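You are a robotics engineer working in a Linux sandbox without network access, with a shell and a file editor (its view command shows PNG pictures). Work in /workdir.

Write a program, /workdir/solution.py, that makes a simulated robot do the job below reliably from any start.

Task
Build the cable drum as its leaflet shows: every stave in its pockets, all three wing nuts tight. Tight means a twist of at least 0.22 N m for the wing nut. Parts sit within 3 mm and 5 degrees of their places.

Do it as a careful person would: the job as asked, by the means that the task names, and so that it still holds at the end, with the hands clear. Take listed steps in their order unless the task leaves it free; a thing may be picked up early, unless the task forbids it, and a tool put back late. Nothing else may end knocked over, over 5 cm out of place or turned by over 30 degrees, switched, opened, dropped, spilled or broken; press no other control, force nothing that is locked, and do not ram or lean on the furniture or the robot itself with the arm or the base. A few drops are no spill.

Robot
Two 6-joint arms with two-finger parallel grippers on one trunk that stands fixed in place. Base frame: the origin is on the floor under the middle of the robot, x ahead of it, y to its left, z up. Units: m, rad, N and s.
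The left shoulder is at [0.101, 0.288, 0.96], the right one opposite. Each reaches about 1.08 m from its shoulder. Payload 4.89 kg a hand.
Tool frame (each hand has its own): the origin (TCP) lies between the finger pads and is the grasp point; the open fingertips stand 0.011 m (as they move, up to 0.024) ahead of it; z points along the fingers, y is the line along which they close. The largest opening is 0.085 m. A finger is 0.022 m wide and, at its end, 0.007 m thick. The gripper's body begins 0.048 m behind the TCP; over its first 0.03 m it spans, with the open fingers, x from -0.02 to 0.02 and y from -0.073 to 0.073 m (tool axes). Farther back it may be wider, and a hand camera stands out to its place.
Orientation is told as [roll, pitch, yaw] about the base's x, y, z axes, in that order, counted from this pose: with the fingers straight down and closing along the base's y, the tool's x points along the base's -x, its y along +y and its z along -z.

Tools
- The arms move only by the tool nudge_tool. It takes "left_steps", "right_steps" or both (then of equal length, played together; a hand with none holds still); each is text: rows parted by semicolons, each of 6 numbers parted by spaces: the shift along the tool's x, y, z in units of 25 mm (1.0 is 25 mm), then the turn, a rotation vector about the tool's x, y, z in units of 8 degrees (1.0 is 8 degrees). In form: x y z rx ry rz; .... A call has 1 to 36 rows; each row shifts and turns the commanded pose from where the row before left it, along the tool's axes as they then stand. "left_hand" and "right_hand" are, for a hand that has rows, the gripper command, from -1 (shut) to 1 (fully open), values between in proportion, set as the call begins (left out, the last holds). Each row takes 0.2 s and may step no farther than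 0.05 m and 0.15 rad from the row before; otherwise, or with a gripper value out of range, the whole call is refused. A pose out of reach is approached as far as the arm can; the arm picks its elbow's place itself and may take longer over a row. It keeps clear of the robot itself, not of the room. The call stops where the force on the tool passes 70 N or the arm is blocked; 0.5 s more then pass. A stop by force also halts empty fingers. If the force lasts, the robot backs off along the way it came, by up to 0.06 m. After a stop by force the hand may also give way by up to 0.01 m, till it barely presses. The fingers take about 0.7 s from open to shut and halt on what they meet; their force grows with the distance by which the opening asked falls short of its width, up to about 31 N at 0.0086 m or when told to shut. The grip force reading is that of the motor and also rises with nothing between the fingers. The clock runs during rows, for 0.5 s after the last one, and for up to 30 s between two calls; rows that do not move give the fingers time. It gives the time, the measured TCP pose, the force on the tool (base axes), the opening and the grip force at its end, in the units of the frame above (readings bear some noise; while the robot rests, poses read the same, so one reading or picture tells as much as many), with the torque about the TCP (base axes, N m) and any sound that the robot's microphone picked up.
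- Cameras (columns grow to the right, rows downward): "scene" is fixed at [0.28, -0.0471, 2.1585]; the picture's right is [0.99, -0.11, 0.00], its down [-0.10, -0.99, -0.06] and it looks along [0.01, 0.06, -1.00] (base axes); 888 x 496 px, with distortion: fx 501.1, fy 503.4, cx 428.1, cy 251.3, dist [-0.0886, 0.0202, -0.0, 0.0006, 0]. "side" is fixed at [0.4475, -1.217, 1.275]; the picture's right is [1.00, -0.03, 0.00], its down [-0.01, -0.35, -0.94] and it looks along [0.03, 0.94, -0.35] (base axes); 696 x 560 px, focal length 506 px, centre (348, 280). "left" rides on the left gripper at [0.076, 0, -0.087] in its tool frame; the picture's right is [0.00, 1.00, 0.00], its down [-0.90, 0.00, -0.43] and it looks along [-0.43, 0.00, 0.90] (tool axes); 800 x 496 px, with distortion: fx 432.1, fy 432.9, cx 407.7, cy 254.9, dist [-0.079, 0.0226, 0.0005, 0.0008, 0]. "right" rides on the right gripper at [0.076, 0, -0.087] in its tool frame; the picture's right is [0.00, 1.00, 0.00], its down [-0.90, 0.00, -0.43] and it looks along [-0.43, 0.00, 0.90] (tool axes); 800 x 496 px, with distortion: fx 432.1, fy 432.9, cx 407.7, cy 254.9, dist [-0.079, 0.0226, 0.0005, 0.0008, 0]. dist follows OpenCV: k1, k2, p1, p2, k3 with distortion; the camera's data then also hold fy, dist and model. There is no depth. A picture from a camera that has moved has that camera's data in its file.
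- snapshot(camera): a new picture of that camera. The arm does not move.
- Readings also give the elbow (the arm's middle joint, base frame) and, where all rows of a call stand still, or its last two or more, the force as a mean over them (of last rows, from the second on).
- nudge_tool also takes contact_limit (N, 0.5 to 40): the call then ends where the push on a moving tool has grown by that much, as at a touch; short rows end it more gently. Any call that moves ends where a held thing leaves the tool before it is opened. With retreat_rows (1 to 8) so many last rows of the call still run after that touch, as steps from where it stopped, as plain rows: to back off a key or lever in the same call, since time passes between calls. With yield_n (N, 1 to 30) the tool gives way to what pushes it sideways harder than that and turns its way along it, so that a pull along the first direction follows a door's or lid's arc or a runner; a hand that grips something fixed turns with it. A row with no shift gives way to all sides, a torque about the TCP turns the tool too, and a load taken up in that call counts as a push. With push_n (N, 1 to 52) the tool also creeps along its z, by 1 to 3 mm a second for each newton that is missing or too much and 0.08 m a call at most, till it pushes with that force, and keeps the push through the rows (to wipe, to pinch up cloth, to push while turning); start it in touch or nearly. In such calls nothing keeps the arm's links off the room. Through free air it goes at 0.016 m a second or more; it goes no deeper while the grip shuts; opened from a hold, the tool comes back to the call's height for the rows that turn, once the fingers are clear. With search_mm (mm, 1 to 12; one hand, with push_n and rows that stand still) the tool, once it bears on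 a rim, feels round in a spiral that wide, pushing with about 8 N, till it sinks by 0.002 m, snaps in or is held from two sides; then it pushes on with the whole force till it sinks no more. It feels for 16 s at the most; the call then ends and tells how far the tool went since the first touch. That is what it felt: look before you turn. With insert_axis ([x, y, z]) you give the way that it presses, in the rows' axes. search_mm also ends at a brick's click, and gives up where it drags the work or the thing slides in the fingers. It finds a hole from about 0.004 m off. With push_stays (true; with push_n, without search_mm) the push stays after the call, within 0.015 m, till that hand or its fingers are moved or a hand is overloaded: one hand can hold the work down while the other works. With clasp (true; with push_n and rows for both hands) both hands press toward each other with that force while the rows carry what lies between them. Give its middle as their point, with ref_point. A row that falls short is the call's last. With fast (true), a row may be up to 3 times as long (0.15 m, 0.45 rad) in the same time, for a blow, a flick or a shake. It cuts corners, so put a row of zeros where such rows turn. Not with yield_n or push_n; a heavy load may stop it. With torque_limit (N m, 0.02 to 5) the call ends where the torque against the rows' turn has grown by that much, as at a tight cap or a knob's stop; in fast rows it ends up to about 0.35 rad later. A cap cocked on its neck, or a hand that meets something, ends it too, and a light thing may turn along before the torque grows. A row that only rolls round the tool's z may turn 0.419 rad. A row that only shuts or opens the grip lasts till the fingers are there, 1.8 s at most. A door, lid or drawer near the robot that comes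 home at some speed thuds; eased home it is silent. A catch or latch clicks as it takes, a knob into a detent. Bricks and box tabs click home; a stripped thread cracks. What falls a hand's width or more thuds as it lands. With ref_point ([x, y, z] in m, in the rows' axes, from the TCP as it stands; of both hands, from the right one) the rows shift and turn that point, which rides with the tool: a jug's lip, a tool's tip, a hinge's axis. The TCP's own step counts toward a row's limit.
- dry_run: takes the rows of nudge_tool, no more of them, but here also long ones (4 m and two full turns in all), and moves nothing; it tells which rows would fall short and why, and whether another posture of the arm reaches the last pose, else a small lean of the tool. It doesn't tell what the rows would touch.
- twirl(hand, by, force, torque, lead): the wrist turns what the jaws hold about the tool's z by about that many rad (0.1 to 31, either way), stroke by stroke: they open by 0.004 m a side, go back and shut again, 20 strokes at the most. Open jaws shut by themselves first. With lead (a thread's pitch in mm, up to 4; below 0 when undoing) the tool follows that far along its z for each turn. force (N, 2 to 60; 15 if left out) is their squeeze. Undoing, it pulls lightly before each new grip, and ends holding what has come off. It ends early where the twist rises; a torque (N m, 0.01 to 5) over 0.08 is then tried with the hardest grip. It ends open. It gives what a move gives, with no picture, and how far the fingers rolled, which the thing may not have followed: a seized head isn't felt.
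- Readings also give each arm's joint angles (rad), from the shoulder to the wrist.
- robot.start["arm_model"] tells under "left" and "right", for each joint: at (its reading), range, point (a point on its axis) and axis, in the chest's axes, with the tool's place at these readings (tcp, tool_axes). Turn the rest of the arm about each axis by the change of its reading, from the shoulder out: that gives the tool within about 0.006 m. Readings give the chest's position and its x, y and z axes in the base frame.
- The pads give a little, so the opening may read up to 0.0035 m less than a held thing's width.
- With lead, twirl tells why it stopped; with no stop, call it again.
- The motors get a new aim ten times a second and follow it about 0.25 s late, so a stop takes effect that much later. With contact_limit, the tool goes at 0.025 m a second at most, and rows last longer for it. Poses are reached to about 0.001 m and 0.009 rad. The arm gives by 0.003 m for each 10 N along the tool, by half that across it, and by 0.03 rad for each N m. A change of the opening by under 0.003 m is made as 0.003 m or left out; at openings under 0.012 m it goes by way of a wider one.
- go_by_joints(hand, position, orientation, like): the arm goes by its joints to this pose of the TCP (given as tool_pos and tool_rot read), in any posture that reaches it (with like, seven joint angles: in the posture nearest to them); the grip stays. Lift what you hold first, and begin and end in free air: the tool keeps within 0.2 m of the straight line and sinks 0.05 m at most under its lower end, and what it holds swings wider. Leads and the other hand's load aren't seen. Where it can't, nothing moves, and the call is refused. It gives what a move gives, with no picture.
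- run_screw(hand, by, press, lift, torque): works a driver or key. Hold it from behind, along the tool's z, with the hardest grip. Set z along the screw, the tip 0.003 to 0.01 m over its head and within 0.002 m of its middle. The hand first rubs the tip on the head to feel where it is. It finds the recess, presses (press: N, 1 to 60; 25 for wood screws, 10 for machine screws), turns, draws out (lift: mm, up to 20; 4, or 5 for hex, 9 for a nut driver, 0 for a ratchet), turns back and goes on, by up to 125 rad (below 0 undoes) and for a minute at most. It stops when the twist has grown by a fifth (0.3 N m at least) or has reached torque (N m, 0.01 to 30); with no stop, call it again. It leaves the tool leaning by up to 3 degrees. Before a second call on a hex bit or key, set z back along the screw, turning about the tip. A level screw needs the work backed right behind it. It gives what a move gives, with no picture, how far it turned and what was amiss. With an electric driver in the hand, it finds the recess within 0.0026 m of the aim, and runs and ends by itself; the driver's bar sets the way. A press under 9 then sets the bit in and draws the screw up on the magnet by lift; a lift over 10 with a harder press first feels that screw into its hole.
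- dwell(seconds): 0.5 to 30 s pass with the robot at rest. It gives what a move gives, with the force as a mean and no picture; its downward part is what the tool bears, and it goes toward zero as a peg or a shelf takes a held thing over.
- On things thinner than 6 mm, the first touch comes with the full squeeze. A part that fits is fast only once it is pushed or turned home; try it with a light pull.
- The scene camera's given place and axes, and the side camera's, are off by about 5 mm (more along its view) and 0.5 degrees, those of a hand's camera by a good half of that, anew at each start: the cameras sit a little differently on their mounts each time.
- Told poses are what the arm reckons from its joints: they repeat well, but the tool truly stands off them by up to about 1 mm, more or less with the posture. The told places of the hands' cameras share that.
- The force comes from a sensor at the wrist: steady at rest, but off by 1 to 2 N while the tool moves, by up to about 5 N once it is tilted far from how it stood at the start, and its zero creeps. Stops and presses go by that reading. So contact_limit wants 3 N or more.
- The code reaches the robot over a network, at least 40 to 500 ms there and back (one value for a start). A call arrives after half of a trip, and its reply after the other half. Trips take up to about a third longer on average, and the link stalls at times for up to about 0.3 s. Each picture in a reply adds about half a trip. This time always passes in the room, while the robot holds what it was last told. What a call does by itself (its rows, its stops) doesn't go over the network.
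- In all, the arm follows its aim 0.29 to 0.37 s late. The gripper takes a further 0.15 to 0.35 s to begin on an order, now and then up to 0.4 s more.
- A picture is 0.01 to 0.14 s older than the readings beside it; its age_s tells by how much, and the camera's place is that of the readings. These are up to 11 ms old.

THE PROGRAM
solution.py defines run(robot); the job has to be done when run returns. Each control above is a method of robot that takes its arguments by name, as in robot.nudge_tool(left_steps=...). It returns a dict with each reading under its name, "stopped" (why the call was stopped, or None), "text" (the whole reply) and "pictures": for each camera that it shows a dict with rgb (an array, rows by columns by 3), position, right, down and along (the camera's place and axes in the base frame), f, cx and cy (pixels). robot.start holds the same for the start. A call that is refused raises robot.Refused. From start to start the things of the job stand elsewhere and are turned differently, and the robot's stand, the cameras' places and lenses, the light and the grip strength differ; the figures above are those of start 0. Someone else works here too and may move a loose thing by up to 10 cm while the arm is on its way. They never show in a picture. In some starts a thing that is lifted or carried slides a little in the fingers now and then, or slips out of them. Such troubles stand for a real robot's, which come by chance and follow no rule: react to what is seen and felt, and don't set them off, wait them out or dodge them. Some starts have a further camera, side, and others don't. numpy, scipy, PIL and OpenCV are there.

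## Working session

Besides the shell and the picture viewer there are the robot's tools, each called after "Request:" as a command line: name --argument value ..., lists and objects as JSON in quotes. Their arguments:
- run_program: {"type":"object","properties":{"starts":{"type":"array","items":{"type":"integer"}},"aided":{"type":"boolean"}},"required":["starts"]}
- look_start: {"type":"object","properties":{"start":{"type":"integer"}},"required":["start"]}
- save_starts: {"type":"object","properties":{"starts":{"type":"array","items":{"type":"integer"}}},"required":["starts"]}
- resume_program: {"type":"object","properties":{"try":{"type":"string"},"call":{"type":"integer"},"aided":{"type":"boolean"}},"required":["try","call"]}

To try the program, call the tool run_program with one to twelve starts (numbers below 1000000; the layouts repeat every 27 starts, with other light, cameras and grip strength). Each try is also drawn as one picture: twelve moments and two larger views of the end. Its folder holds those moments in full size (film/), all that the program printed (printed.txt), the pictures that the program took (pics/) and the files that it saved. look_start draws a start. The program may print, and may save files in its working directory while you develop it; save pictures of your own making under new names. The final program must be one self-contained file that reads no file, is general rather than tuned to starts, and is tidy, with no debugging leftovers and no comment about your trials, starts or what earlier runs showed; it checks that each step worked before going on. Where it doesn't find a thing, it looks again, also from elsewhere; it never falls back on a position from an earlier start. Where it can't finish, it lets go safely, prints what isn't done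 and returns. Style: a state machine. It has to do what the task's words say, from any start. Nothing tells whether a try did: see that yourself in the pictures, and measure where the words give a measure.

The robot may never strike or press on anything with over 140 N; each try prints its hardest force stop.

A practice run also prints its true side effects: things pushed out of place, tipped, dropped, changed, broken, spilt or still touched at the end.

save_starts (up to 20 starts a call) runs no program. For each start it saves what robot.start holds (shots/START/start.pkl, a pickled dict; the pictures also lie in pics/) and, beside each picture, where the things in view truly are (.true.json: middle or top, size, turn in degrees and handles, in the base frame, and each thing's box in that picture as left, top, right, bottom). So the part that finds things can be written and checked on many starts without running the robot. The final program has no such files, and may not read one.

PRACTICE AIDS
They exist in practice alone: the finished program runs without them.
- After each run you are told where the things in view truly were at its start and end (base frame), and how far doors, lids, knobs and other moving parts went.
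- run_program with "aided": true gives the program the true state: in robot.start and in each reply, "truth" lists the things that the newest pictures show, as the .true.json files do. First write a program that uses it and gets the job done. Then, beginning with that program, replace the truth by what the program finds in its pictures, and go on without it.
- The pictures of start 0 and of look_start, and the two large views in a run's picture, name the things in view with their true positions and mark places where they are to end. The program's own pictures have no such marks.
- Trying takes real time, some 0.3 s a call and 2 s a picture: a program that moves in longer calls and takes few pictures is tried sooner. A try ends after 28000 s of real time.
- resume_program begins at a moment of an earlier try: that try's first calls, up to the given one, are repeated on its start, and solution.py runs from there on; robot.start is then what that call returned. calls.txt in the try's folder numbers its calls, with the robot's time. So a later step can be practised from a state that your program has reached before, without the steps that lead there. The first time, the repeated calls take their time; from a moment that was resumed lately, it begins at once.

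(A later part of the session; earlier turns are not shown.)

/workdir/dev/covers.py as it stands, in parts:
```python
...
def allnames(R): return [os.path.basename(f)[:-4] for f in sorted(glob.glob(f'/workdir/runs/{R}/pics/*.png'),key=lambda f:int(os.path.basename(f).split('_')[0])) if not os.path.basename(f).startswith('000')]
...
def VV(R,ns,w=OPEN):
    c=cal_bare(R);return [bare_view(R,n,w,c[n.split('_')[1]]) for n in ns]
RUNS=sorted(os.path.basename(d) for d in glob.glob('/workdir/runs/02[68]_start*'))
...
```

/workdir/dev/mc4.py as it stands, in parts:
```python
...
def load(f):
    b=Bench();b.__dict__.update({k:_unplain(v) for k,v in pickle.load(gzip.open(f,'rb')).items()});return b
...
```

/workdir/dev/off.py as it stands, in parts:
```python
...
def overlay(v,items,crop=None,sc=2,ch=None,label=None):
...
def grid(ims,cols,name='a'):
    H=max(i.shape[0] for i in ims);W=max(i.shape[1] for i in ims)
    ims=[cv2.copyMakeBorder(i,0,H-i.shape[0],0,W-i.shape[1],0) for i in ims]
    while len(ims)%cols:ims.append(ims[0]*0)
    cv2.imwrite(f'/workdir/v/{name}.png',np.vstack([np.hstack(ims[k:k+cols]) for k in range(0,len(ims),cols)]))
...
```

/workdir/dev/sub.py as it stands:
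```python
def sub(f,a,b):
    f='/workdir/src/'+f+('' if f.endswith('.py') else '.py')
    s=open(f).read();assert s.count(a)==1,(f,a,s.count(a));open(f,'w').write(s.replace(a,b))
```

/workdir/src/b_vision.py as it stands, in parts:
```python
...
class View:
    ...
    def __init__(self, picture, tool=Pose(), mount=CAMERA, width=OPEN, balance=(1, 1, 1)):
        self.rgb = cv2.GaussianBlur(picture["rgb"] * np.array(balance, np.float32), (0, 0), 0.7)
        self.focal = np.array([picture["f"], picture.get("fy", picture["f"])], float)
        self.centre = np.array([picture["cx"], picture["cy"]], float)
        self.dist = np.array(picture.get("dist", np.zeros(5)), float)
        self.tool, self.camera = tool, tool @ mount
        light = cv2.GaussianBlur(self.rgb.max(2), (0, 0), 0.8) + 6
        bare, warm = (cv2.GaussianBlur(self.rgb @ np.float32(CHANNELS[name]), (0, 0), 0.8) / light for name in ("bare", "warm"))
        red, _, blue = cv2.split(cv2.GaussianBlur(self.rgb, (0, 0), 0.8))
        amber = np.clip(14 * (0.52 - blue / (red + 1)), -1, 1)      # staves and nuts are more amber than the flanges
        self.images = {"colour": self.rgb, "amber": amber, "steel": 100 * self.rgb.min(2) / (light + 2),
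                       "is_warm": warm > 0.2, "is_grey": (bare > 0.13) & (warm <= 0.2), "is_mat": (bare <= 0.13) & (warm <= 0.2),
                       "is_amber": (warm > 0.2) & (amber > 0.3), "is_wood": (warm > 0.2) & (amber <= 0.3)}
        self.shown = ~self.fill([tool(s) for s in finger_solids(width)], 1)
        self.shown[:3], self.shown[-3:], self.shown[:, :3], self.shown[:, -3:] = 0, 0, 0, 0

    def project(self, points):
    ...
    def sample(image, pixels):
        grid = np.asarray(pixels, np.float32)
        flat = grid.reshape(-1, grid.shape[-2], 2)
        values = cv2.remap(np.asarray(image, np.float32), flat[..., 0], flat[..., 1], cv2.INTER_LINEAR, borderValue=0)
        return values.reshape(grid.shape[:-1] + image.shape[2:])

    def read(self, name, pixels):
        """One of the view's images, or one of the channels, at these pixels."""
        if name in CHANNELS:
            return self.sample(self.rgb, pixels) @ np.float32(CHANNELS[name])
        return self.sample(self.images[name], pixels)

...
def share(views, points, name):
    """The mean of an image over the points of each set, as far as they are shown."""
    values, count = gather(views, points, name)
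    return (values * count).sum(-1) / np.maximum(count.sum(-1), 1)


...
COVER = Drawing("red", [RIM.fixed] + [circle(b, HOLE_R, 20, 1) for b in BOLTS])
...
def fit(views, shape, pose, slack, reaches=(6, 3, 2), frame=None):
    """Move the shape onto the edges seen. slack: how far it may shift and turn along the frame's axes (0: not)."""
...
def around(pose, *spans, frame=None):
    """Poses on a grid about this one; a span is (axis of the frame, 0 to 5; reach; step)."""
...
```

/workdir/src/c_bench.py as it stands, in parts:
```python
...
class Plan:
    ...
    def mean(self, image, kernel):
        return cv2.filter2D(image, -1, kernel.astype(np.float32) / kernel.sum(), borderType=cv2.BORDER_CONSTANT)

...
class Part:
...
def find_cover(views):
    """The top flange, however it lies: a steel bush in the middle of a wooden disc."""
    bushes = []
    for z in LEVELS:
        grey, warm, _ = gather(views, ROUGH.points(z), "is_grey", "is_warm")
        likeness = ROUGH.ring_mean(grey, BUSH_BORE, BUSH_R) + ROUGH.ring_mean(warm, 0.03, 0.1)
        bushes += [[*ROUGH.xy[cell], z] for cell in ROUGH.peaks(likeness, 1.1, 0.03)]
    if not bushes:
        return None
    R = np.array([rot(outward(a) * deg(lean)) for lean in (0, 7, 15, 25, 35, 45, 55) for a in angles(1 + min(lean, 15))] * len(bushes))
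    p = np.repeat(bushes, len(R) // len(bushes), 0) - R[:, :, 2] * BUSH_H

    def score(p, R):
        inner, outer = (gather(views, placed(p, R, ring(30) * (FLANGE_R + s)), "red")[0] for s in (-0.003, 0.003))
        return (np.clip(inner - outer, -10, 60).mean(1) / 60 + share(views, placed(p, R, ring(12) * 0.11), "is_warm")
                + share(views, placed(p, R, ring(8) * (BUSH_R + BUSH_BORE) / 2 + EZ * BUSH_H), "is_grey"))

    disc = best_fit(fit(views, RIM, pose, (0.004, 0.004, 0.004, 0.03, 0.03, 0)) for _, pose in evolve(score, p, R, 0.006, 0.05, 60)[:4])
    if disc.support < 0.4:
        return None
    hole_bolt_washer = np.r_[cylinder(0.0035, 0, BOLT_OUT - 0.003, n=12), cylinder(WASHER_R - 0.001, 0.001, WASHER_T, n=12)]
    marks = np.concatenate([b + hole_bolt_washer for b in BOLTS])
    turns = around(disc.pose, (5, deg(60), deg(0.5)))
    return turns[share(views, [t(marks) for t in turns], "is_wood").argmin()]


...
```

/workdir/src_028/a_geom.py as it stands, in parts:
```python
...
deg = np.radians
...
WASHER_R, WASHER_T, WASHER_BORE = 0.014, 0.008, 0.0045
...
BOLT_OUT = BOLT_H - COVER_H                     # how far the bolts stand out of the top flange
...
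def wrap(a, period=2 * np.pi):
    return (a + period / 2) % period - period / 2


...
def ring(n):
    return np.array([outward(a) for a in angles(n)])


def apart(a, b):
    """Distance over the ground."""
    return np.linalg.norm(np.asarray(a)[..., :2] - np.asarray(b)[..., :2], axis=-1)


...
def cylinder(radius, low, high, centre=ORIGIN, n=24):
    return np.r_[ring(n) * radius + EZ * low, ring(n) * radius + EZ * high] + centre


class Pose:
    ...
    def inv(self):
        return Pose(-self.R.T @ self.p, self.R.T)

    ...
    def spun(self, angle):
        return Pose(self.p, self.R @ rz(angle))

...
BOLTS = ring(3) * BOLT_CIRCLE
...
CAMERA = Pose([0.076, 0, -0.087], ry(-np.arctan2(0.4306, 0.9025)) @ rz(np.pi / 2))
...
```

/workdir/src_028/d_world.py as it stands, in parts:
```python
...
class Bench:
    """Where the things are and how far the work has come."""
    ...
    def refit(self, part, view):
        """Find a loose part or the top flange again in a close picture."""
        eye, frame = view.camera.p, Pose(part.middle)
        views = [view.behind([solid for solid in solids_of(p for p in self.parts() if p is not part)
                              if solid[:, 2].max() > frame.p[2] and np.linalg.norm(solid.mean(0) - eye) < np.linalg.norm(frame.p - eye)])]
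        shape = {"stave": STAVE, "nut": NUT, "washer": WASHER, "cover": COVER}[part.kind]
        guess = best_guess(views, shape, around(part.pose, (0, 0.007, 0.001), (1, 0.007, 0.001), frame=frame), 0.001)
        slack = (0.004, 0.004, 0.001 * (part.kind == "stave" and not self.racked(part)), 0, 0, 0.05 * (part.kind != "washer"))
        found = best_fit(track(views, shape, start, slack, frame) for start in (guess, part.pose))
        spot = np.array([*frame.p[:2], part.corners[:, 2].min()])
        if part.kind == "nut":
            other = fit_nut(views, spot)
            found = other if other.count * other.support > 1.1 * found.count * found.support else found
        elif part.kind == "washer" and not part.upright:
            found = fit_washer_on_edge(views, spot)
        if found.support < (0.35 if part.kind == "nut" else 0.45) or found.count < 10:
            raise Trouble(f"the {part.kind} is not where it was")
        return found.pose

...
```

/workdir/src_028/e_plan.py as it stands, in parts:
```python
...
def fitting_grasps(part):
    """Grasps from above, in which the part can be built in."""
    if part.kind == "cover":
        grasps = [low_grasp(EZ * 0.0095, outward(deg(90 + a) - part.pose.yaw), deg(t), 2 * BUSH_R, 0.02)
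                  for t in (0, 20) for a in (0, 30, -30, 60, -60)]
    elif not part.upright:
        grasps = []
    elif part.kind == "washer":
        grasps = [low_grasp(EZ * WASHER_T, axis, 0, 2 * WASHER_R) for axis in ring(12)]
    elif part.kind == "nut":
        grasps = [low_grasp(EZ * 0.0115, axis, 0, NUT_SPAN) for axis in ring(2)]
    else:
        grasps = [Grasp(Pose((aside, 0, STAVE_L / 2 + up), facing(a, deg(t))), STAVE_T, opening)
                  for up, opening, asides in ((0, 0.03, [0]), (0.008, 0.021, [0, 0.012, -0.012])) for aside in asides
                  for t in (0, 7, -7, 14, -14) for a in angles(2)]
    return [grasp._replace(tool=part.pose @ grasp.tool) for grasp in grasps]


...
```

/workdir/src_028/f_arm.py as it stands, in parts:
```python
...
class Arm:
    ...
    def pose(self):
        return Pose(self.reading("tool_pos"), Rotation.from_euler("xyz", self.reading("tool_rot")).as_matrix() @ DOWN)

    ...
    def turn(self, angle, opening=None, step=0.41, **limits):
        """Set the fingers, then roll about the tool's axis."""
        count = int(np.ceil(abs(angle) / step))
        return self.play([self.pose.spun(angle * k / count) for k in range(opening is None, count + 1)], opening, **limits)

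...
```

View /workdir/v/a.png

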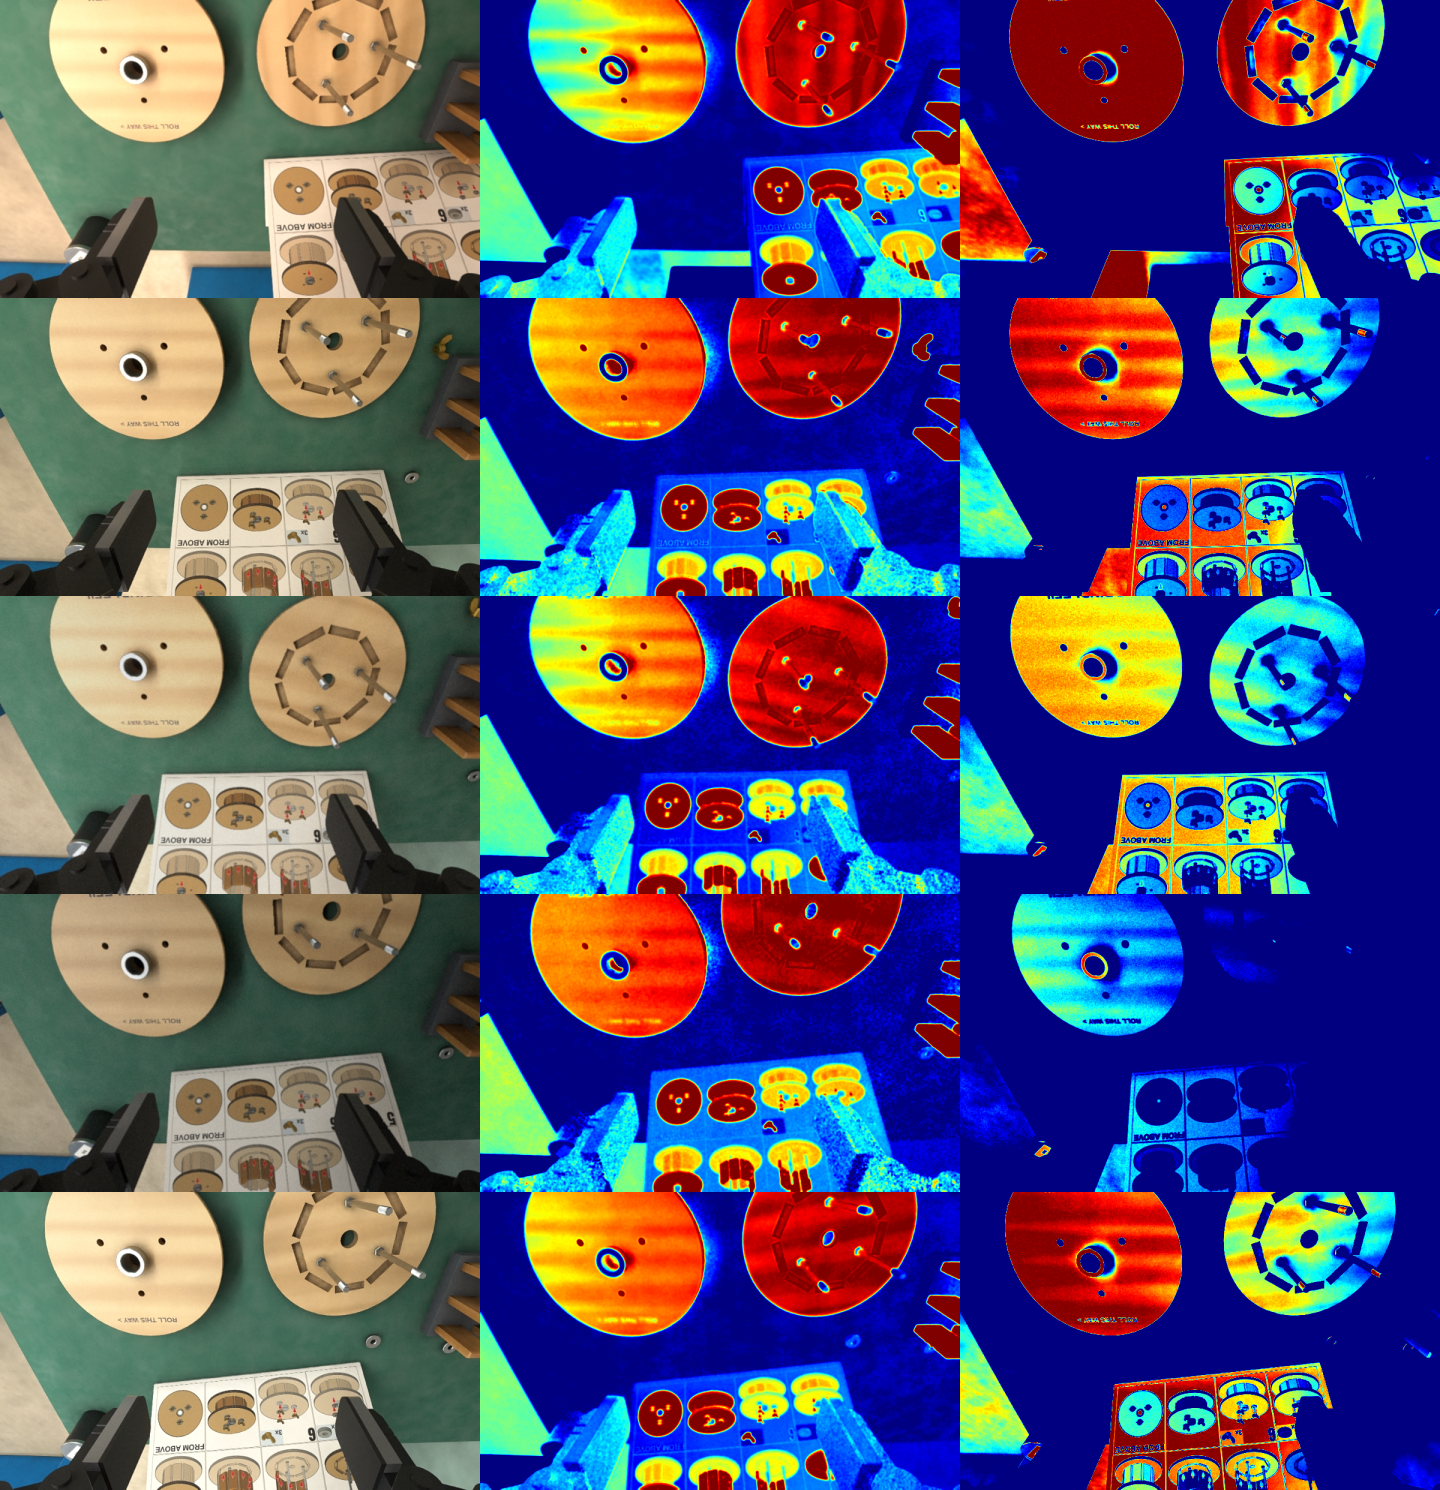

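```bash
cd /workdir; cat > /tmp/ed.py <<'E'
exec(open('dev/sub.py').read())
sub('b_vision','''        self.images = {"colour": self.rgb, "amber": amber, "steel": 100 * self.rgb.min(2) / (light + 2),
                       "is_warm": warm > 0.2, "is_grey": (bare > 0.13) & (warm <= 0.2), "is_mat": (bare <= 0.13) & (warm <= 0.2),
                       "is_amber": (warm > 0.2) & (amber > 0.3), "is_wood": (warm > 0.2) & (amber <= 0.3)}
''','''        is_warm = warm > np.where(red > 0.92 * np.percentile(red, 99.9), 0.12, 0.2)     # overexposed wood is pale
        self.images = {"colour": self.rgb, "amber": amber, "steel": 100 * self.rgb.min(2) / (light + 2),
                       "is_warm": is_warm, "is_grey": ~is_warm & (bare > 0.13), "is_mat": ~is_warm & (bare <= 0.13),
                       "is_amber": is_warm & (amber > 0.3), "is_wood": is_warm & (amber <= 0.3)}
''')
sub('c_bench','''    if disc.support < 0.4:
        return None
    hole_bolt_washer = np.r_[cylinder(0.0035, 0, BOLT_OUT - 0.003, n=12), cylinder(WASHER_R - 0.001, 0.001, WASHER_T, n=12)]
    marks = np.concatenate([b + hole_bolt_washer for b in BOLTS])
    turns = around(disc.pose, (5, deg(60), deg(0.5)))
    return turns[share(views, [t(marks) for t in turns], "is_wood").argmin()]
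''','''    return turn_of_cover(views, disc.pose) if disc.support > 0.4 else None


def turn_of_cover(views, disc):
    """The turn under which the holes, or the bolts and washers in them, stand out most from the wood."""
    hole_bolt_washer = np.r_[cylinder(0.0035, 0, BOLT_OUT - 0.003, n=12), cylinder(WASHER_R - 0.001, 0.001, WASHER_T, n=12)]
    turns = around(disc, (5, deg(60), deg(0.5)))
    marks = np.array([turn(np.concatenate([b + hole_bolt_washer for b in BOLTS])) for turn in turns])
    total, count = np.zeros((2, len(turns)))
    for view in views:
        pixels = view.project(marks)
        shown, tone = view.sample(view.shown, pixels) > 0.99, np.log(view.sample(view.rgb, pixels) + 10)
        if shown.mean() > 0.3:
            total += (np.minimum(np.linalg.norm(tone - np.median(tone[shown], axis=0), axis=2), 0.8) * shown).sum(1)
            count += shown.sum(1)
    return turns[(2 * total / np.maximum(count, 1) - share(views, marks, "is_wood")).argmax()]
''')
sub('d_world','''        slack = (0.004, 0.004, 0.001 * (part.kind''','''        if part.kind == "cover":
            guess = turn_of_cover(views, guess)
        slack = (0.004, 0.004, 0.001 * (part.kind''')
E
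python3 /tmp/ed.py
cat > /tmp/cv2_.py <<'E'
exec(open('/workdir/dev/covers.py').read().split("if __name__")[0])
D=sorted(pickle.load(open('/tmp/covers0.pkl','rb'))+pickle.load(open('/tmp/covers1.pkl','rb')),key=lambda d:(d[0],int(d[1][0][:3])))
for k,(R,g,c) in enumerate(D):
    if k%2!=int(sys.argv[1]): continue
    vs=VV(R,g);pose=Pose(*c);n=find_cover(vs)
    f=fit(vs,COVER,n,(0.003, 0.003, 0.003, 0.02, 0.02, 0.03),(3,2))
    P=pose(np.concatenate([ring(40)*r for r in (0.035,0.07,0.11)]))
    print(R[-3:],g[0][:3],'cov' if c[0][2]>0.8 else '   ','d %.1f mm  turn vs old %5.1f  vs fit %4.1f  sup %.2f wood %.2f'%(np.linalg.norm(n.p-pose.p)*1e3,np.degrees(wrap(n.yaw-pose.yaw,deg(120))),np.degrees(wrap(n.yaw-f.pose.yaw,deg(120))),f.support,share(vs,P,'is_wood')),flush=True)
E
export OMP_NUM_THREADS=1; (python3 /tmp/cv2_.py 0 > /tmp/o0.txt & python3 /tmp/cv2_.py 1 > /tmp/o1.txt; wait); cat /tmp/o0.txt /tmp/o1.txt | sort
```

```text
127 003     d 0.0 mm  turn vs old   1.5  vs fit  0.3  sup 0.90 wood 1.00
127 183     d 0.0 mm  turn vs old   0.4  vs fit  0.3  sup 0.90 wood 0.98
127 255     d 0.1 mm  turn vs old   0.6  vs fit  0.2  sup 0.91 wood 1.00
127 521 cov d 0.0 mm  turn vs old   0.6  vs fit -0.7  sup 0.51 wood 0.93
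128 003     d 0.0 mm  turn vs old   2.5  vs fit  0.2  sup 0.84 wood 1.00
128 041     d 0.1 mm  turn vs old   1.1  vs fit  0.0  sup 0.78 wood 0.98
128 267     d 0.0 mm  turn vs old   0.3  vs fit -0.3  sup 0.80 wood 1.00
128 357 cov d 0.0 mm  turn vs old   0.1  vs fit  0.2  sup 0.60 wood 0.95
129 004     d 0.0 mm  turn vs old   0.0  vs fit -0.1  sup 0.94 wood 0.99
129 077     d 0.1 mm  turn vs old   0.3  vs fit  0.4  sup 0.89 wood 0.98
129 286     d 0.0 mm  turn vs old   0.1  vs fit -0.3  sup 0.94 wood 0.99
129 329 cov d 0.0 mm  turn vs old   0.1  vs fit -0.1  sup 0.77 wood 0.96
130 003     d 0.1 mm  turn vs old   1.3  vs fit  0.1  sup 0.83 wood 1.00
130 260     d 0.0 mm  turn vs old  -0.2  vs fit -0.2  sup 0.78 wood 0.98
131 003     d 0.1 mm  turn vs old  -2.9  vs fit -0.3  sup 0.85 wood 1.00
131 040     d 0.1 mm  turn vs old   0.6  vs fit -0.1  sup 0.84 wood 0.98
131 269     d 0.0 mm  turn vs old   1.5  vs fit -0.1  sup 0.83 wood 1.00
131 332     d 0.0 mm  turn vs old  -0.1  vs fit -0.4  sup 0.86 wood 0.98
132 003     d 0.0 mm  turn vs old   0.0  vs fit  0.4  sup 0.86 wood 1.00
132 254     d 0.0 mm  turn vs old   0.4  vs fit -0.2  sup 0.82 wood 0.98
133 003     d 0.0 mm  turn vs old   0.3  vs fit  0.0  sup 0.83 wood 1.00
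133 256     d 0.1 mm  turn vs old   0.3  vs fit  0.1  sup 0.74 wood 0.98
134 003     d 0.0 mm  turn vs old   0.0  vs fit  0.3  sup 0.91 wood 1.00
134 041     d 0.1 mm  turn vs old   0.1  vs fit  0.3  sup 0.82 wood 0.98
134 247     d 0.0 mm  turn vs old   0.3  vs fit -0.0  sup 0.89 wood 1.00
134 274     d 0.0 mm  turn vs old   0.0  vs fit  0.3  sup 0.83 wood 0.98
134 544 cov d 0.0 mm  turn vs old   0.6  vs fit -1.7  sup 0.49 wood 0.96
135 004     d 0.1 mm  turn vs old   2.8  vs fit -0.1  sup 0.82 wood 1.00
135 204     d 0.1 mm  turn vs old  59.2  vs fit  0.2  sup 0.76 wood 0.92
135 233     d 0.0 mm  turn vs old  57.6  vs fit -0.1  sup 0.82 wood 0.98
135 352     d 0.1 mm  turn vs old -59.2  vs fit -0.0  sup 0.84 wood 0.98
135 457     d 0.0 mm  turn vs old   2.5  vs fit -0.3  sup 0.83 wood 1.00
136 004     d 0.0 mm  turn vs old  -3.0  vs fit -0.1  sup 0.79 wood 1.00
136 125     d 0.0 mm  turn vs old   0.6  vs fit  0.0  sup 0.76 wood 0.98
136 196     d 0.0 mm  turn vs old   3.0  vs fit  0.8  sup 0.76 wood 1.00
136 351     d 0.0 mm  turn vs old   1.3  vs fit -0.2  sup 0.76 wood 0.98
137 003     d 0.1 mm  turn vs old  -0.0  vs fit -0.1  sup 0.92 wood 1.00
137 212     d 0.0 mm  turn vs old   0.4  vs fit  0.2  sup 0.86 wood 0.99
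137 439 cov d 0.0 mm  turn vs old   0.4  vs fit  0.6  sup 0.59 wood 0.96
137 486 cov d 0.0 mm  turn vs old   0.1  vs fit  0.2  sup 0.52 wood 0.92
137 522 cov d 0.0 mm  turn vs old   0.6  vs fit  0.3  sup 0.62 wood 0.96
138 003     d 0.0 mm  turn vs old   1.5  vs fit -0.1  sup 0.93 wood 1.00
138 261     d 0.0 mm  turn vs old   0.1  vs fit  0.1  sup 0.90 wood 0.98
139 003     d 0.0 mm  turn vs old   0.7  vs fit  0.3  sup 0.94 wood 1.00
139 166     d 0.1 mm  turn vs old   0.4  vs fit  0.2  sup 0.92 wood 0.98
139 195     d 0.1 mm  turn vs old   0.4  vs fit  0.1  sup 0.95 wood 1.00
139 250     d 0.0 mm  turn vs old   0.0  vs fit  0.2  sup 0.90 wood 0.98
139 285     d 0.0 mm  turn vs old   0.0  vs fit  0.1  sup 0.95 wood 1.00
140 003     d 0.1 mm  turn vs old   0.1  vs fit  0.2  sup 0.91 wood 0.97
140 231     d 0.1 mm  turn vs old   0.2  vs fit -0.0  sup 0.87 wood 0.98
140 402 cov d 0.1 mm  turn vs old   2.0  vs fit -1.4  sup 0.52 wood 0.96
141 003     d 0.1 mm  turn vs old   1.7  vs fit  0.1  sup 0.85 wood 1.00
141 263     d 0.1 mm  turn vs old   0.8  vs fit  0.4  sup 0.84 wood 0.98
142 004     d 0.0 mm  turn vs old   0.7  vs fit  0.3  sup 0.89 wood 1.00
142 244     d 0.1 mm  turn vs old   0.5  vs fit -0.0  sup 0.86 wood 0.98
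142 316 cov d 0.0 mm  turn vs old   0.1  vs fit  0.7  sup 0.63 wood 0.99
143 003     d 0.0 mm  turn vs old   3.3  vs fit -0.2  sup 0.86 wood 1.00
143 265     d 0.1 mm  turn vs old   1.6  vs fit -0.3  sup 0.85 wood 0.98
144 003     d 0.0 mm  turn vs old   0.1  vs fit  0.0  sup 0.74 wood 1.00
144 246     d 0.1 mm  turn vs old   1.2  vs fit  0.1  sup 0.67 wood 0.98
144 426 cov d 0.1 mm  turn vs old  -1.6  vs fit -1.6  sup 0.51 wood 0.97
144 517 cov d 0.0 mm  turn vs old   0.2  vs fit -0.2  sup 0.47 wood 0.90
145 002     d 0.0 mm  turn vs old   0.4  vs fit -0.2  sup 0.84 wood 0.99
145 210     d 0.0 mm  turn vs old  -0.1  vs fit -0.1  sup 0.79 wood 0.98
146 003     d 0.1 mm  turn vs old  -0.2  vs fit  0.1  sup 0.87 wood 0.98
146 204     d 0.0 mm  turn vs old  -0.1  vs fit  0.4  sup 0.82 wood 0.99
```

```bash
cd /workdir; grep -n "BUSH_R" src/a_geom.py src/e_plan.py src/f_arm.py; cat > /tmp/cr.py <<'E'
exec(open('/workdir/dev/covers.py').read().split("if __name__")[0])
D=sorted(pickle.load(open('/tmp/covers0.pkl','rb'))+pickle.load(open('/tmp/covers1.pkl','rb')),key=lambda d:(d[0],int(d[1][0][:3])))
ims=[]
for R in RUNS[int(sys.argv[1])::2]:
    S=[(int(g[0][:3]),Pose(*c)) for r,g,c in D if r==R and c[0][2]<0.8]
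    for n in allnames(R):
        k=int(n.split('_')[0]);prev=[p for i,p in S if i<k]
        if not prev: continue
        j=json.load(open(f'/workdir/runs/{R}/pics/{n}.json'));tool=Pose(j['position'],np.array([j['right'],j['down'],j['along']]).T)@CAMERA.inv()
        if apart(tool.p,prev[-1].p)<0.012 and tool.p[2]<0.86:
            v=VV(R,[n],0.052)[0];s=''
            for a in (0,30,58):
                b=Bench();b.cover=Part('cover',prev[-1].spun(deg(a)))
                try: p=b.refit(b.cover,v);s+=' | %5.1f %4.1f'%(np.degrees(wrap(p.yaw-prev[-1].yaw,deg(120))),1e3*apart(p.p,prev[-1].p))
                except Trouble as t: s+=' | trouble'
            print(R[-3:],n,s,flush=True)
            if R[-3:] in('135','145'): ims+=[overlay(v,[(COVER,p)],sc=0.6),overlay(v,[],sc=0.6,ch='is_wood')]
if ims: grid(ims,2,'a')
E
export OMP_NUM_THREADS=1; (python3 /tmp/cr.py 0 > /tmp/o0.txt & python3 /tmp/cr.py 1 > /tmp/o1.txt; wait); cat /tmp/o0.txt /tmp/o1.txt | sort
```

```text
src/a_geom.py:27:BUSH_R, BUSH_BORE, BUSH_H = 0.020, 0.013, 0.016
src/e_plan.py:110:        grasps = [low_grasp(EZ * 0.0095, outward(deg(90 + a) - part.pose.yaw), deg(t), 2 * BUSH_R, 0.02)
127 289_right  |   0.4  0.8 |   0.4  0.8 |   0.4  0.8
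128 318_right  |   0.6  0.8 |   0.6  0.8 |   0.6  0.8
129 305_right  |   0.4  0.7 |   0.4  0.8 |   0.4  0.7
130 282_right  |   0.0  0.7 |   0.0  0.7 |   0.0  0.7
132 276_right  |   0.6  1.4 |   0.6  1.4 |   0.6  1.4
133 278_right  |   0.2  0.6 |   0.2  0.6 |   0.2  0.6
134 310_right  |  -0.1  1.2 |  -0.1  1.2 |  -0.1  1.2
135 267_right  |  57.6  1.2 |  57.6  1.2 |  57.6  1.2
135 342_right  | trouble | trouble | trouble
135 349_right  |  -2.5  0.7 |  -2.5  0.7 |  -2.5  0.7
135 373_right  | -59.5  0.9 | -59.6  1.0 | -59.6  1.0
135 447_right  | trouble | trouble | trouble
135 454_right  | -54.3  0.8 | -54.3  0.7 | -54.3  0.7
135 476_right  |   2.7  1.1 |   2.7  1.0 |   2.7  1.0
137 234_right  |   0.3  0.9 |   0.3  0.9 |   0.3  0.9
138 282_right  |   0.2  0.9 |   0.1  0.9 |   0.1  0.9
139 304_right  |  -0.0  0.9 |  -0.0  0.9 |  -0.0  0.9
140 253_right  |   0.4  0.8 |   0.4  0.8 |   0.4  0.8
141 285_right  |   0.5  1.3 |   0.5  1.3 |   0.5  1.3
142 266_right  |   0.7  1.1 |   0.8  1.1 |   0.8  1.1
143 286_right  |   1.9  0.9 |   1.9  0.9 |   1.9  0.9
144 268_right  |   1.7  0.7 |   1.7  0.7 |   1.7  0.7
145 246_right  |  -0.0  0.9 |  -0.0  0.9 |  -0.0  0.9
146 226_right  |  -0.6  1.2 |  -0.6  1.2 |  -0.6  1.2
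```

View /workdir/v/a.png

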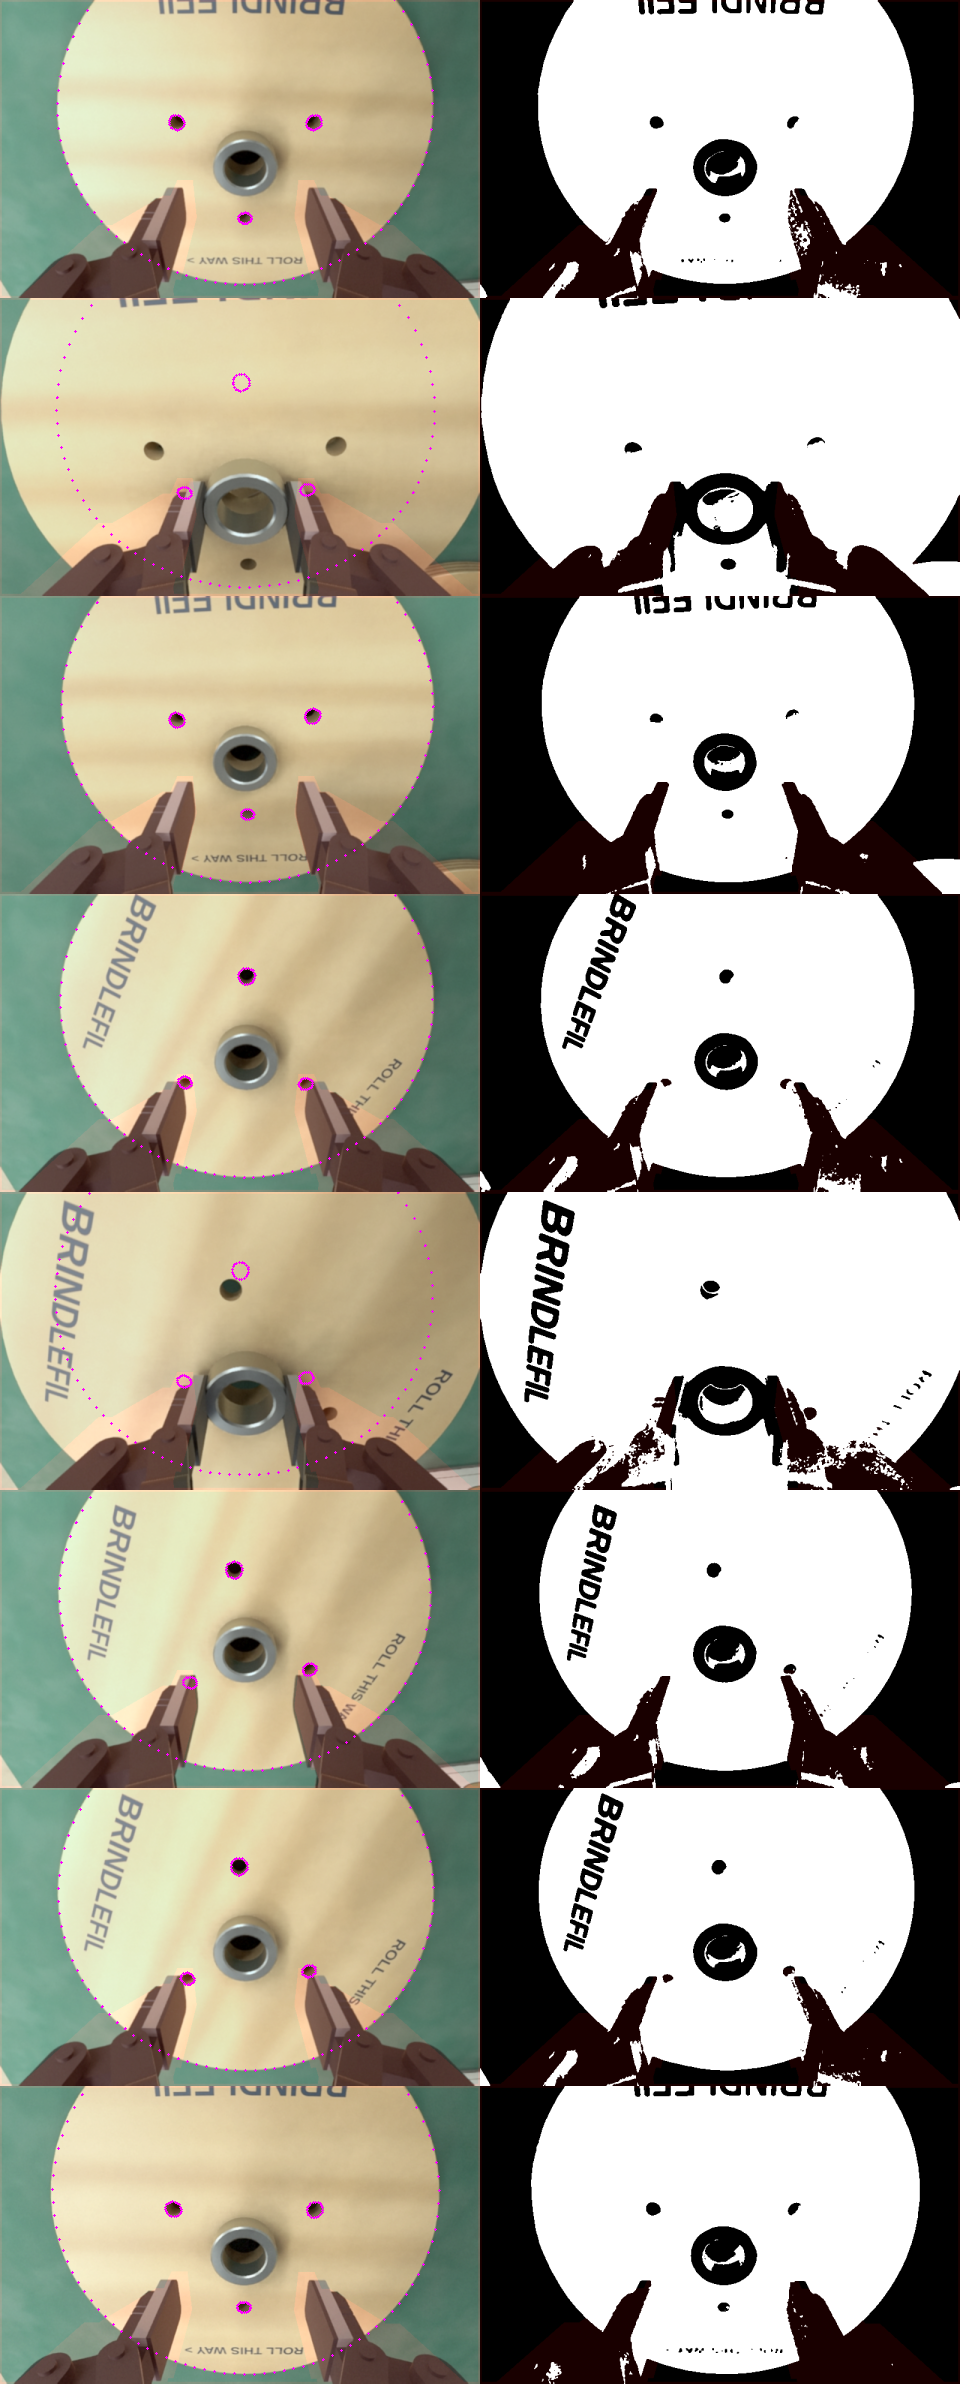

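```bash
cd /workdir; cat dev/all27.py; export OMP_NUM_THREADS=1; (python3 dev/all27.py 0 5 > /tmp/o0.txt 2>&1 & python3 dev/all27.py 1 5 > /tmp/o1.txt 2>&1; wait); cat /tmp/o0.txt /tmp/o1.txt | cut -c1-220
```

```text
exec(open('/workdir/dev/fake.py').read().split("if __name__")[0])
import io,contextlib,copy
L={i:str(i) for i in range(1,13)};L.update({i:f'013_start{i}:19' for i in range(13,21)});L.update({i:f'014_start{i}:19' for i in range(21,25)});L.update({25:'015_start25:19',26:'015_start26:49'})
part,seed=int(sys.argv[1]),int(sys.argv[2]);surveyed('11');mock()
rng=np.random.default_rng(seed);_mb=Job.move_base
def mb(j):
    s=_mb(j);j.bench.base.pose=j.bench.base.pose.moved(rng.uniform(-0.007,0.007,3)*LEVEL).spun(rng.uniform(-0.3,0.3));return s
Job.move_base=mb
for i,s in L.items():
    if i%2!=part or len(sys.argv)>3 and i not in eval(sys.argv[3]): continue
    b=surveyed(s);b.cover_home=b.cover_home or b.cover.pose
    if b.fixtures is None: u=b.clutter>0;b.fixtures=u&(PLAN.grown((PLAN.room(u)>0.035).astype(np.uint8),0.06)>0)
    for p in b.spare('nut','washer'): p.pose=p.pose.moved(rng.uniform(-0.002,0.002,3)*LEVEL)
    far=[(p.kind[0],*(p.middle[:2]*1000).round().astype(int).tolist()) for p in b.spare('nut','washer') if min(distance_from(h,p.middle) for h in MIRROR)>0.9]
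    o=io.StringIO()
    with contextlib.redirect_stdout(o): play(b)
    t=o.getvalue().strip();bad='FAIL' in t or 'LOOP' in t or '{' in t
    print(i,'BAD '+t if bad else 'ok '+t[t.rindex(' t '):],'far',far,flush=True)
2 ok  t 820 real 4 far [('w', 1066, 316)]
4 ok  t 847 real 4 far []
6 ok  t 850 real 4 far []
8 ok  t 853 real 3 far [('w', 1055, 294)]
10 ok  t 863 real 6 far [('w', 970, 44), ('w', 982, 200)]
12 ok  t 810 real 4 far [('n', 965, 226)]
14 ok  t 885 real 4 far []
16 ok  t 846 real 3 far []
18 ok  t 827 real 3 far []
20 ok  t 863 real 4 far [('w', 1045, 329), ('w', 1034, 165)]
22 ok  t 861 real 3 far [('w', 1047, 244)]
24 ok  t 861 real 3 far []
26 ok  t 871 real 5 far [('w', 1065, 293), ('n', 960, 169)]
1 ok  t 831 real 4 far [('w', 913, 88)]
3 ok  t 844 real 5 far [('w', 992, 172)]
5 ok  t 866 real 5 far [('w', 1049, 147)]
7 ok  t 822 real 4 far [('w', 1089, 264)]
9 ok  t 876 real 5 far [('n', 1022, 330), ('w', 996, 197)]
11 ok  t 834 real 3 far []
13 ok  t 882 real 6 far [('w', 996, 233), ('w', 1009, 118)]
15 ok  t 860 real 5 far []
17 ok  t 804 real 3 far []
19 ok  t 874 real 5 far [('w', 1014, 285)]
21 ok  t 891 real 5 far [('w', 986, 116)]
23 ok  t 910 real 4 far [('w', 943, 39), ('w', 1022, 2)]
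25 ok  t 875 real 4 far []
```

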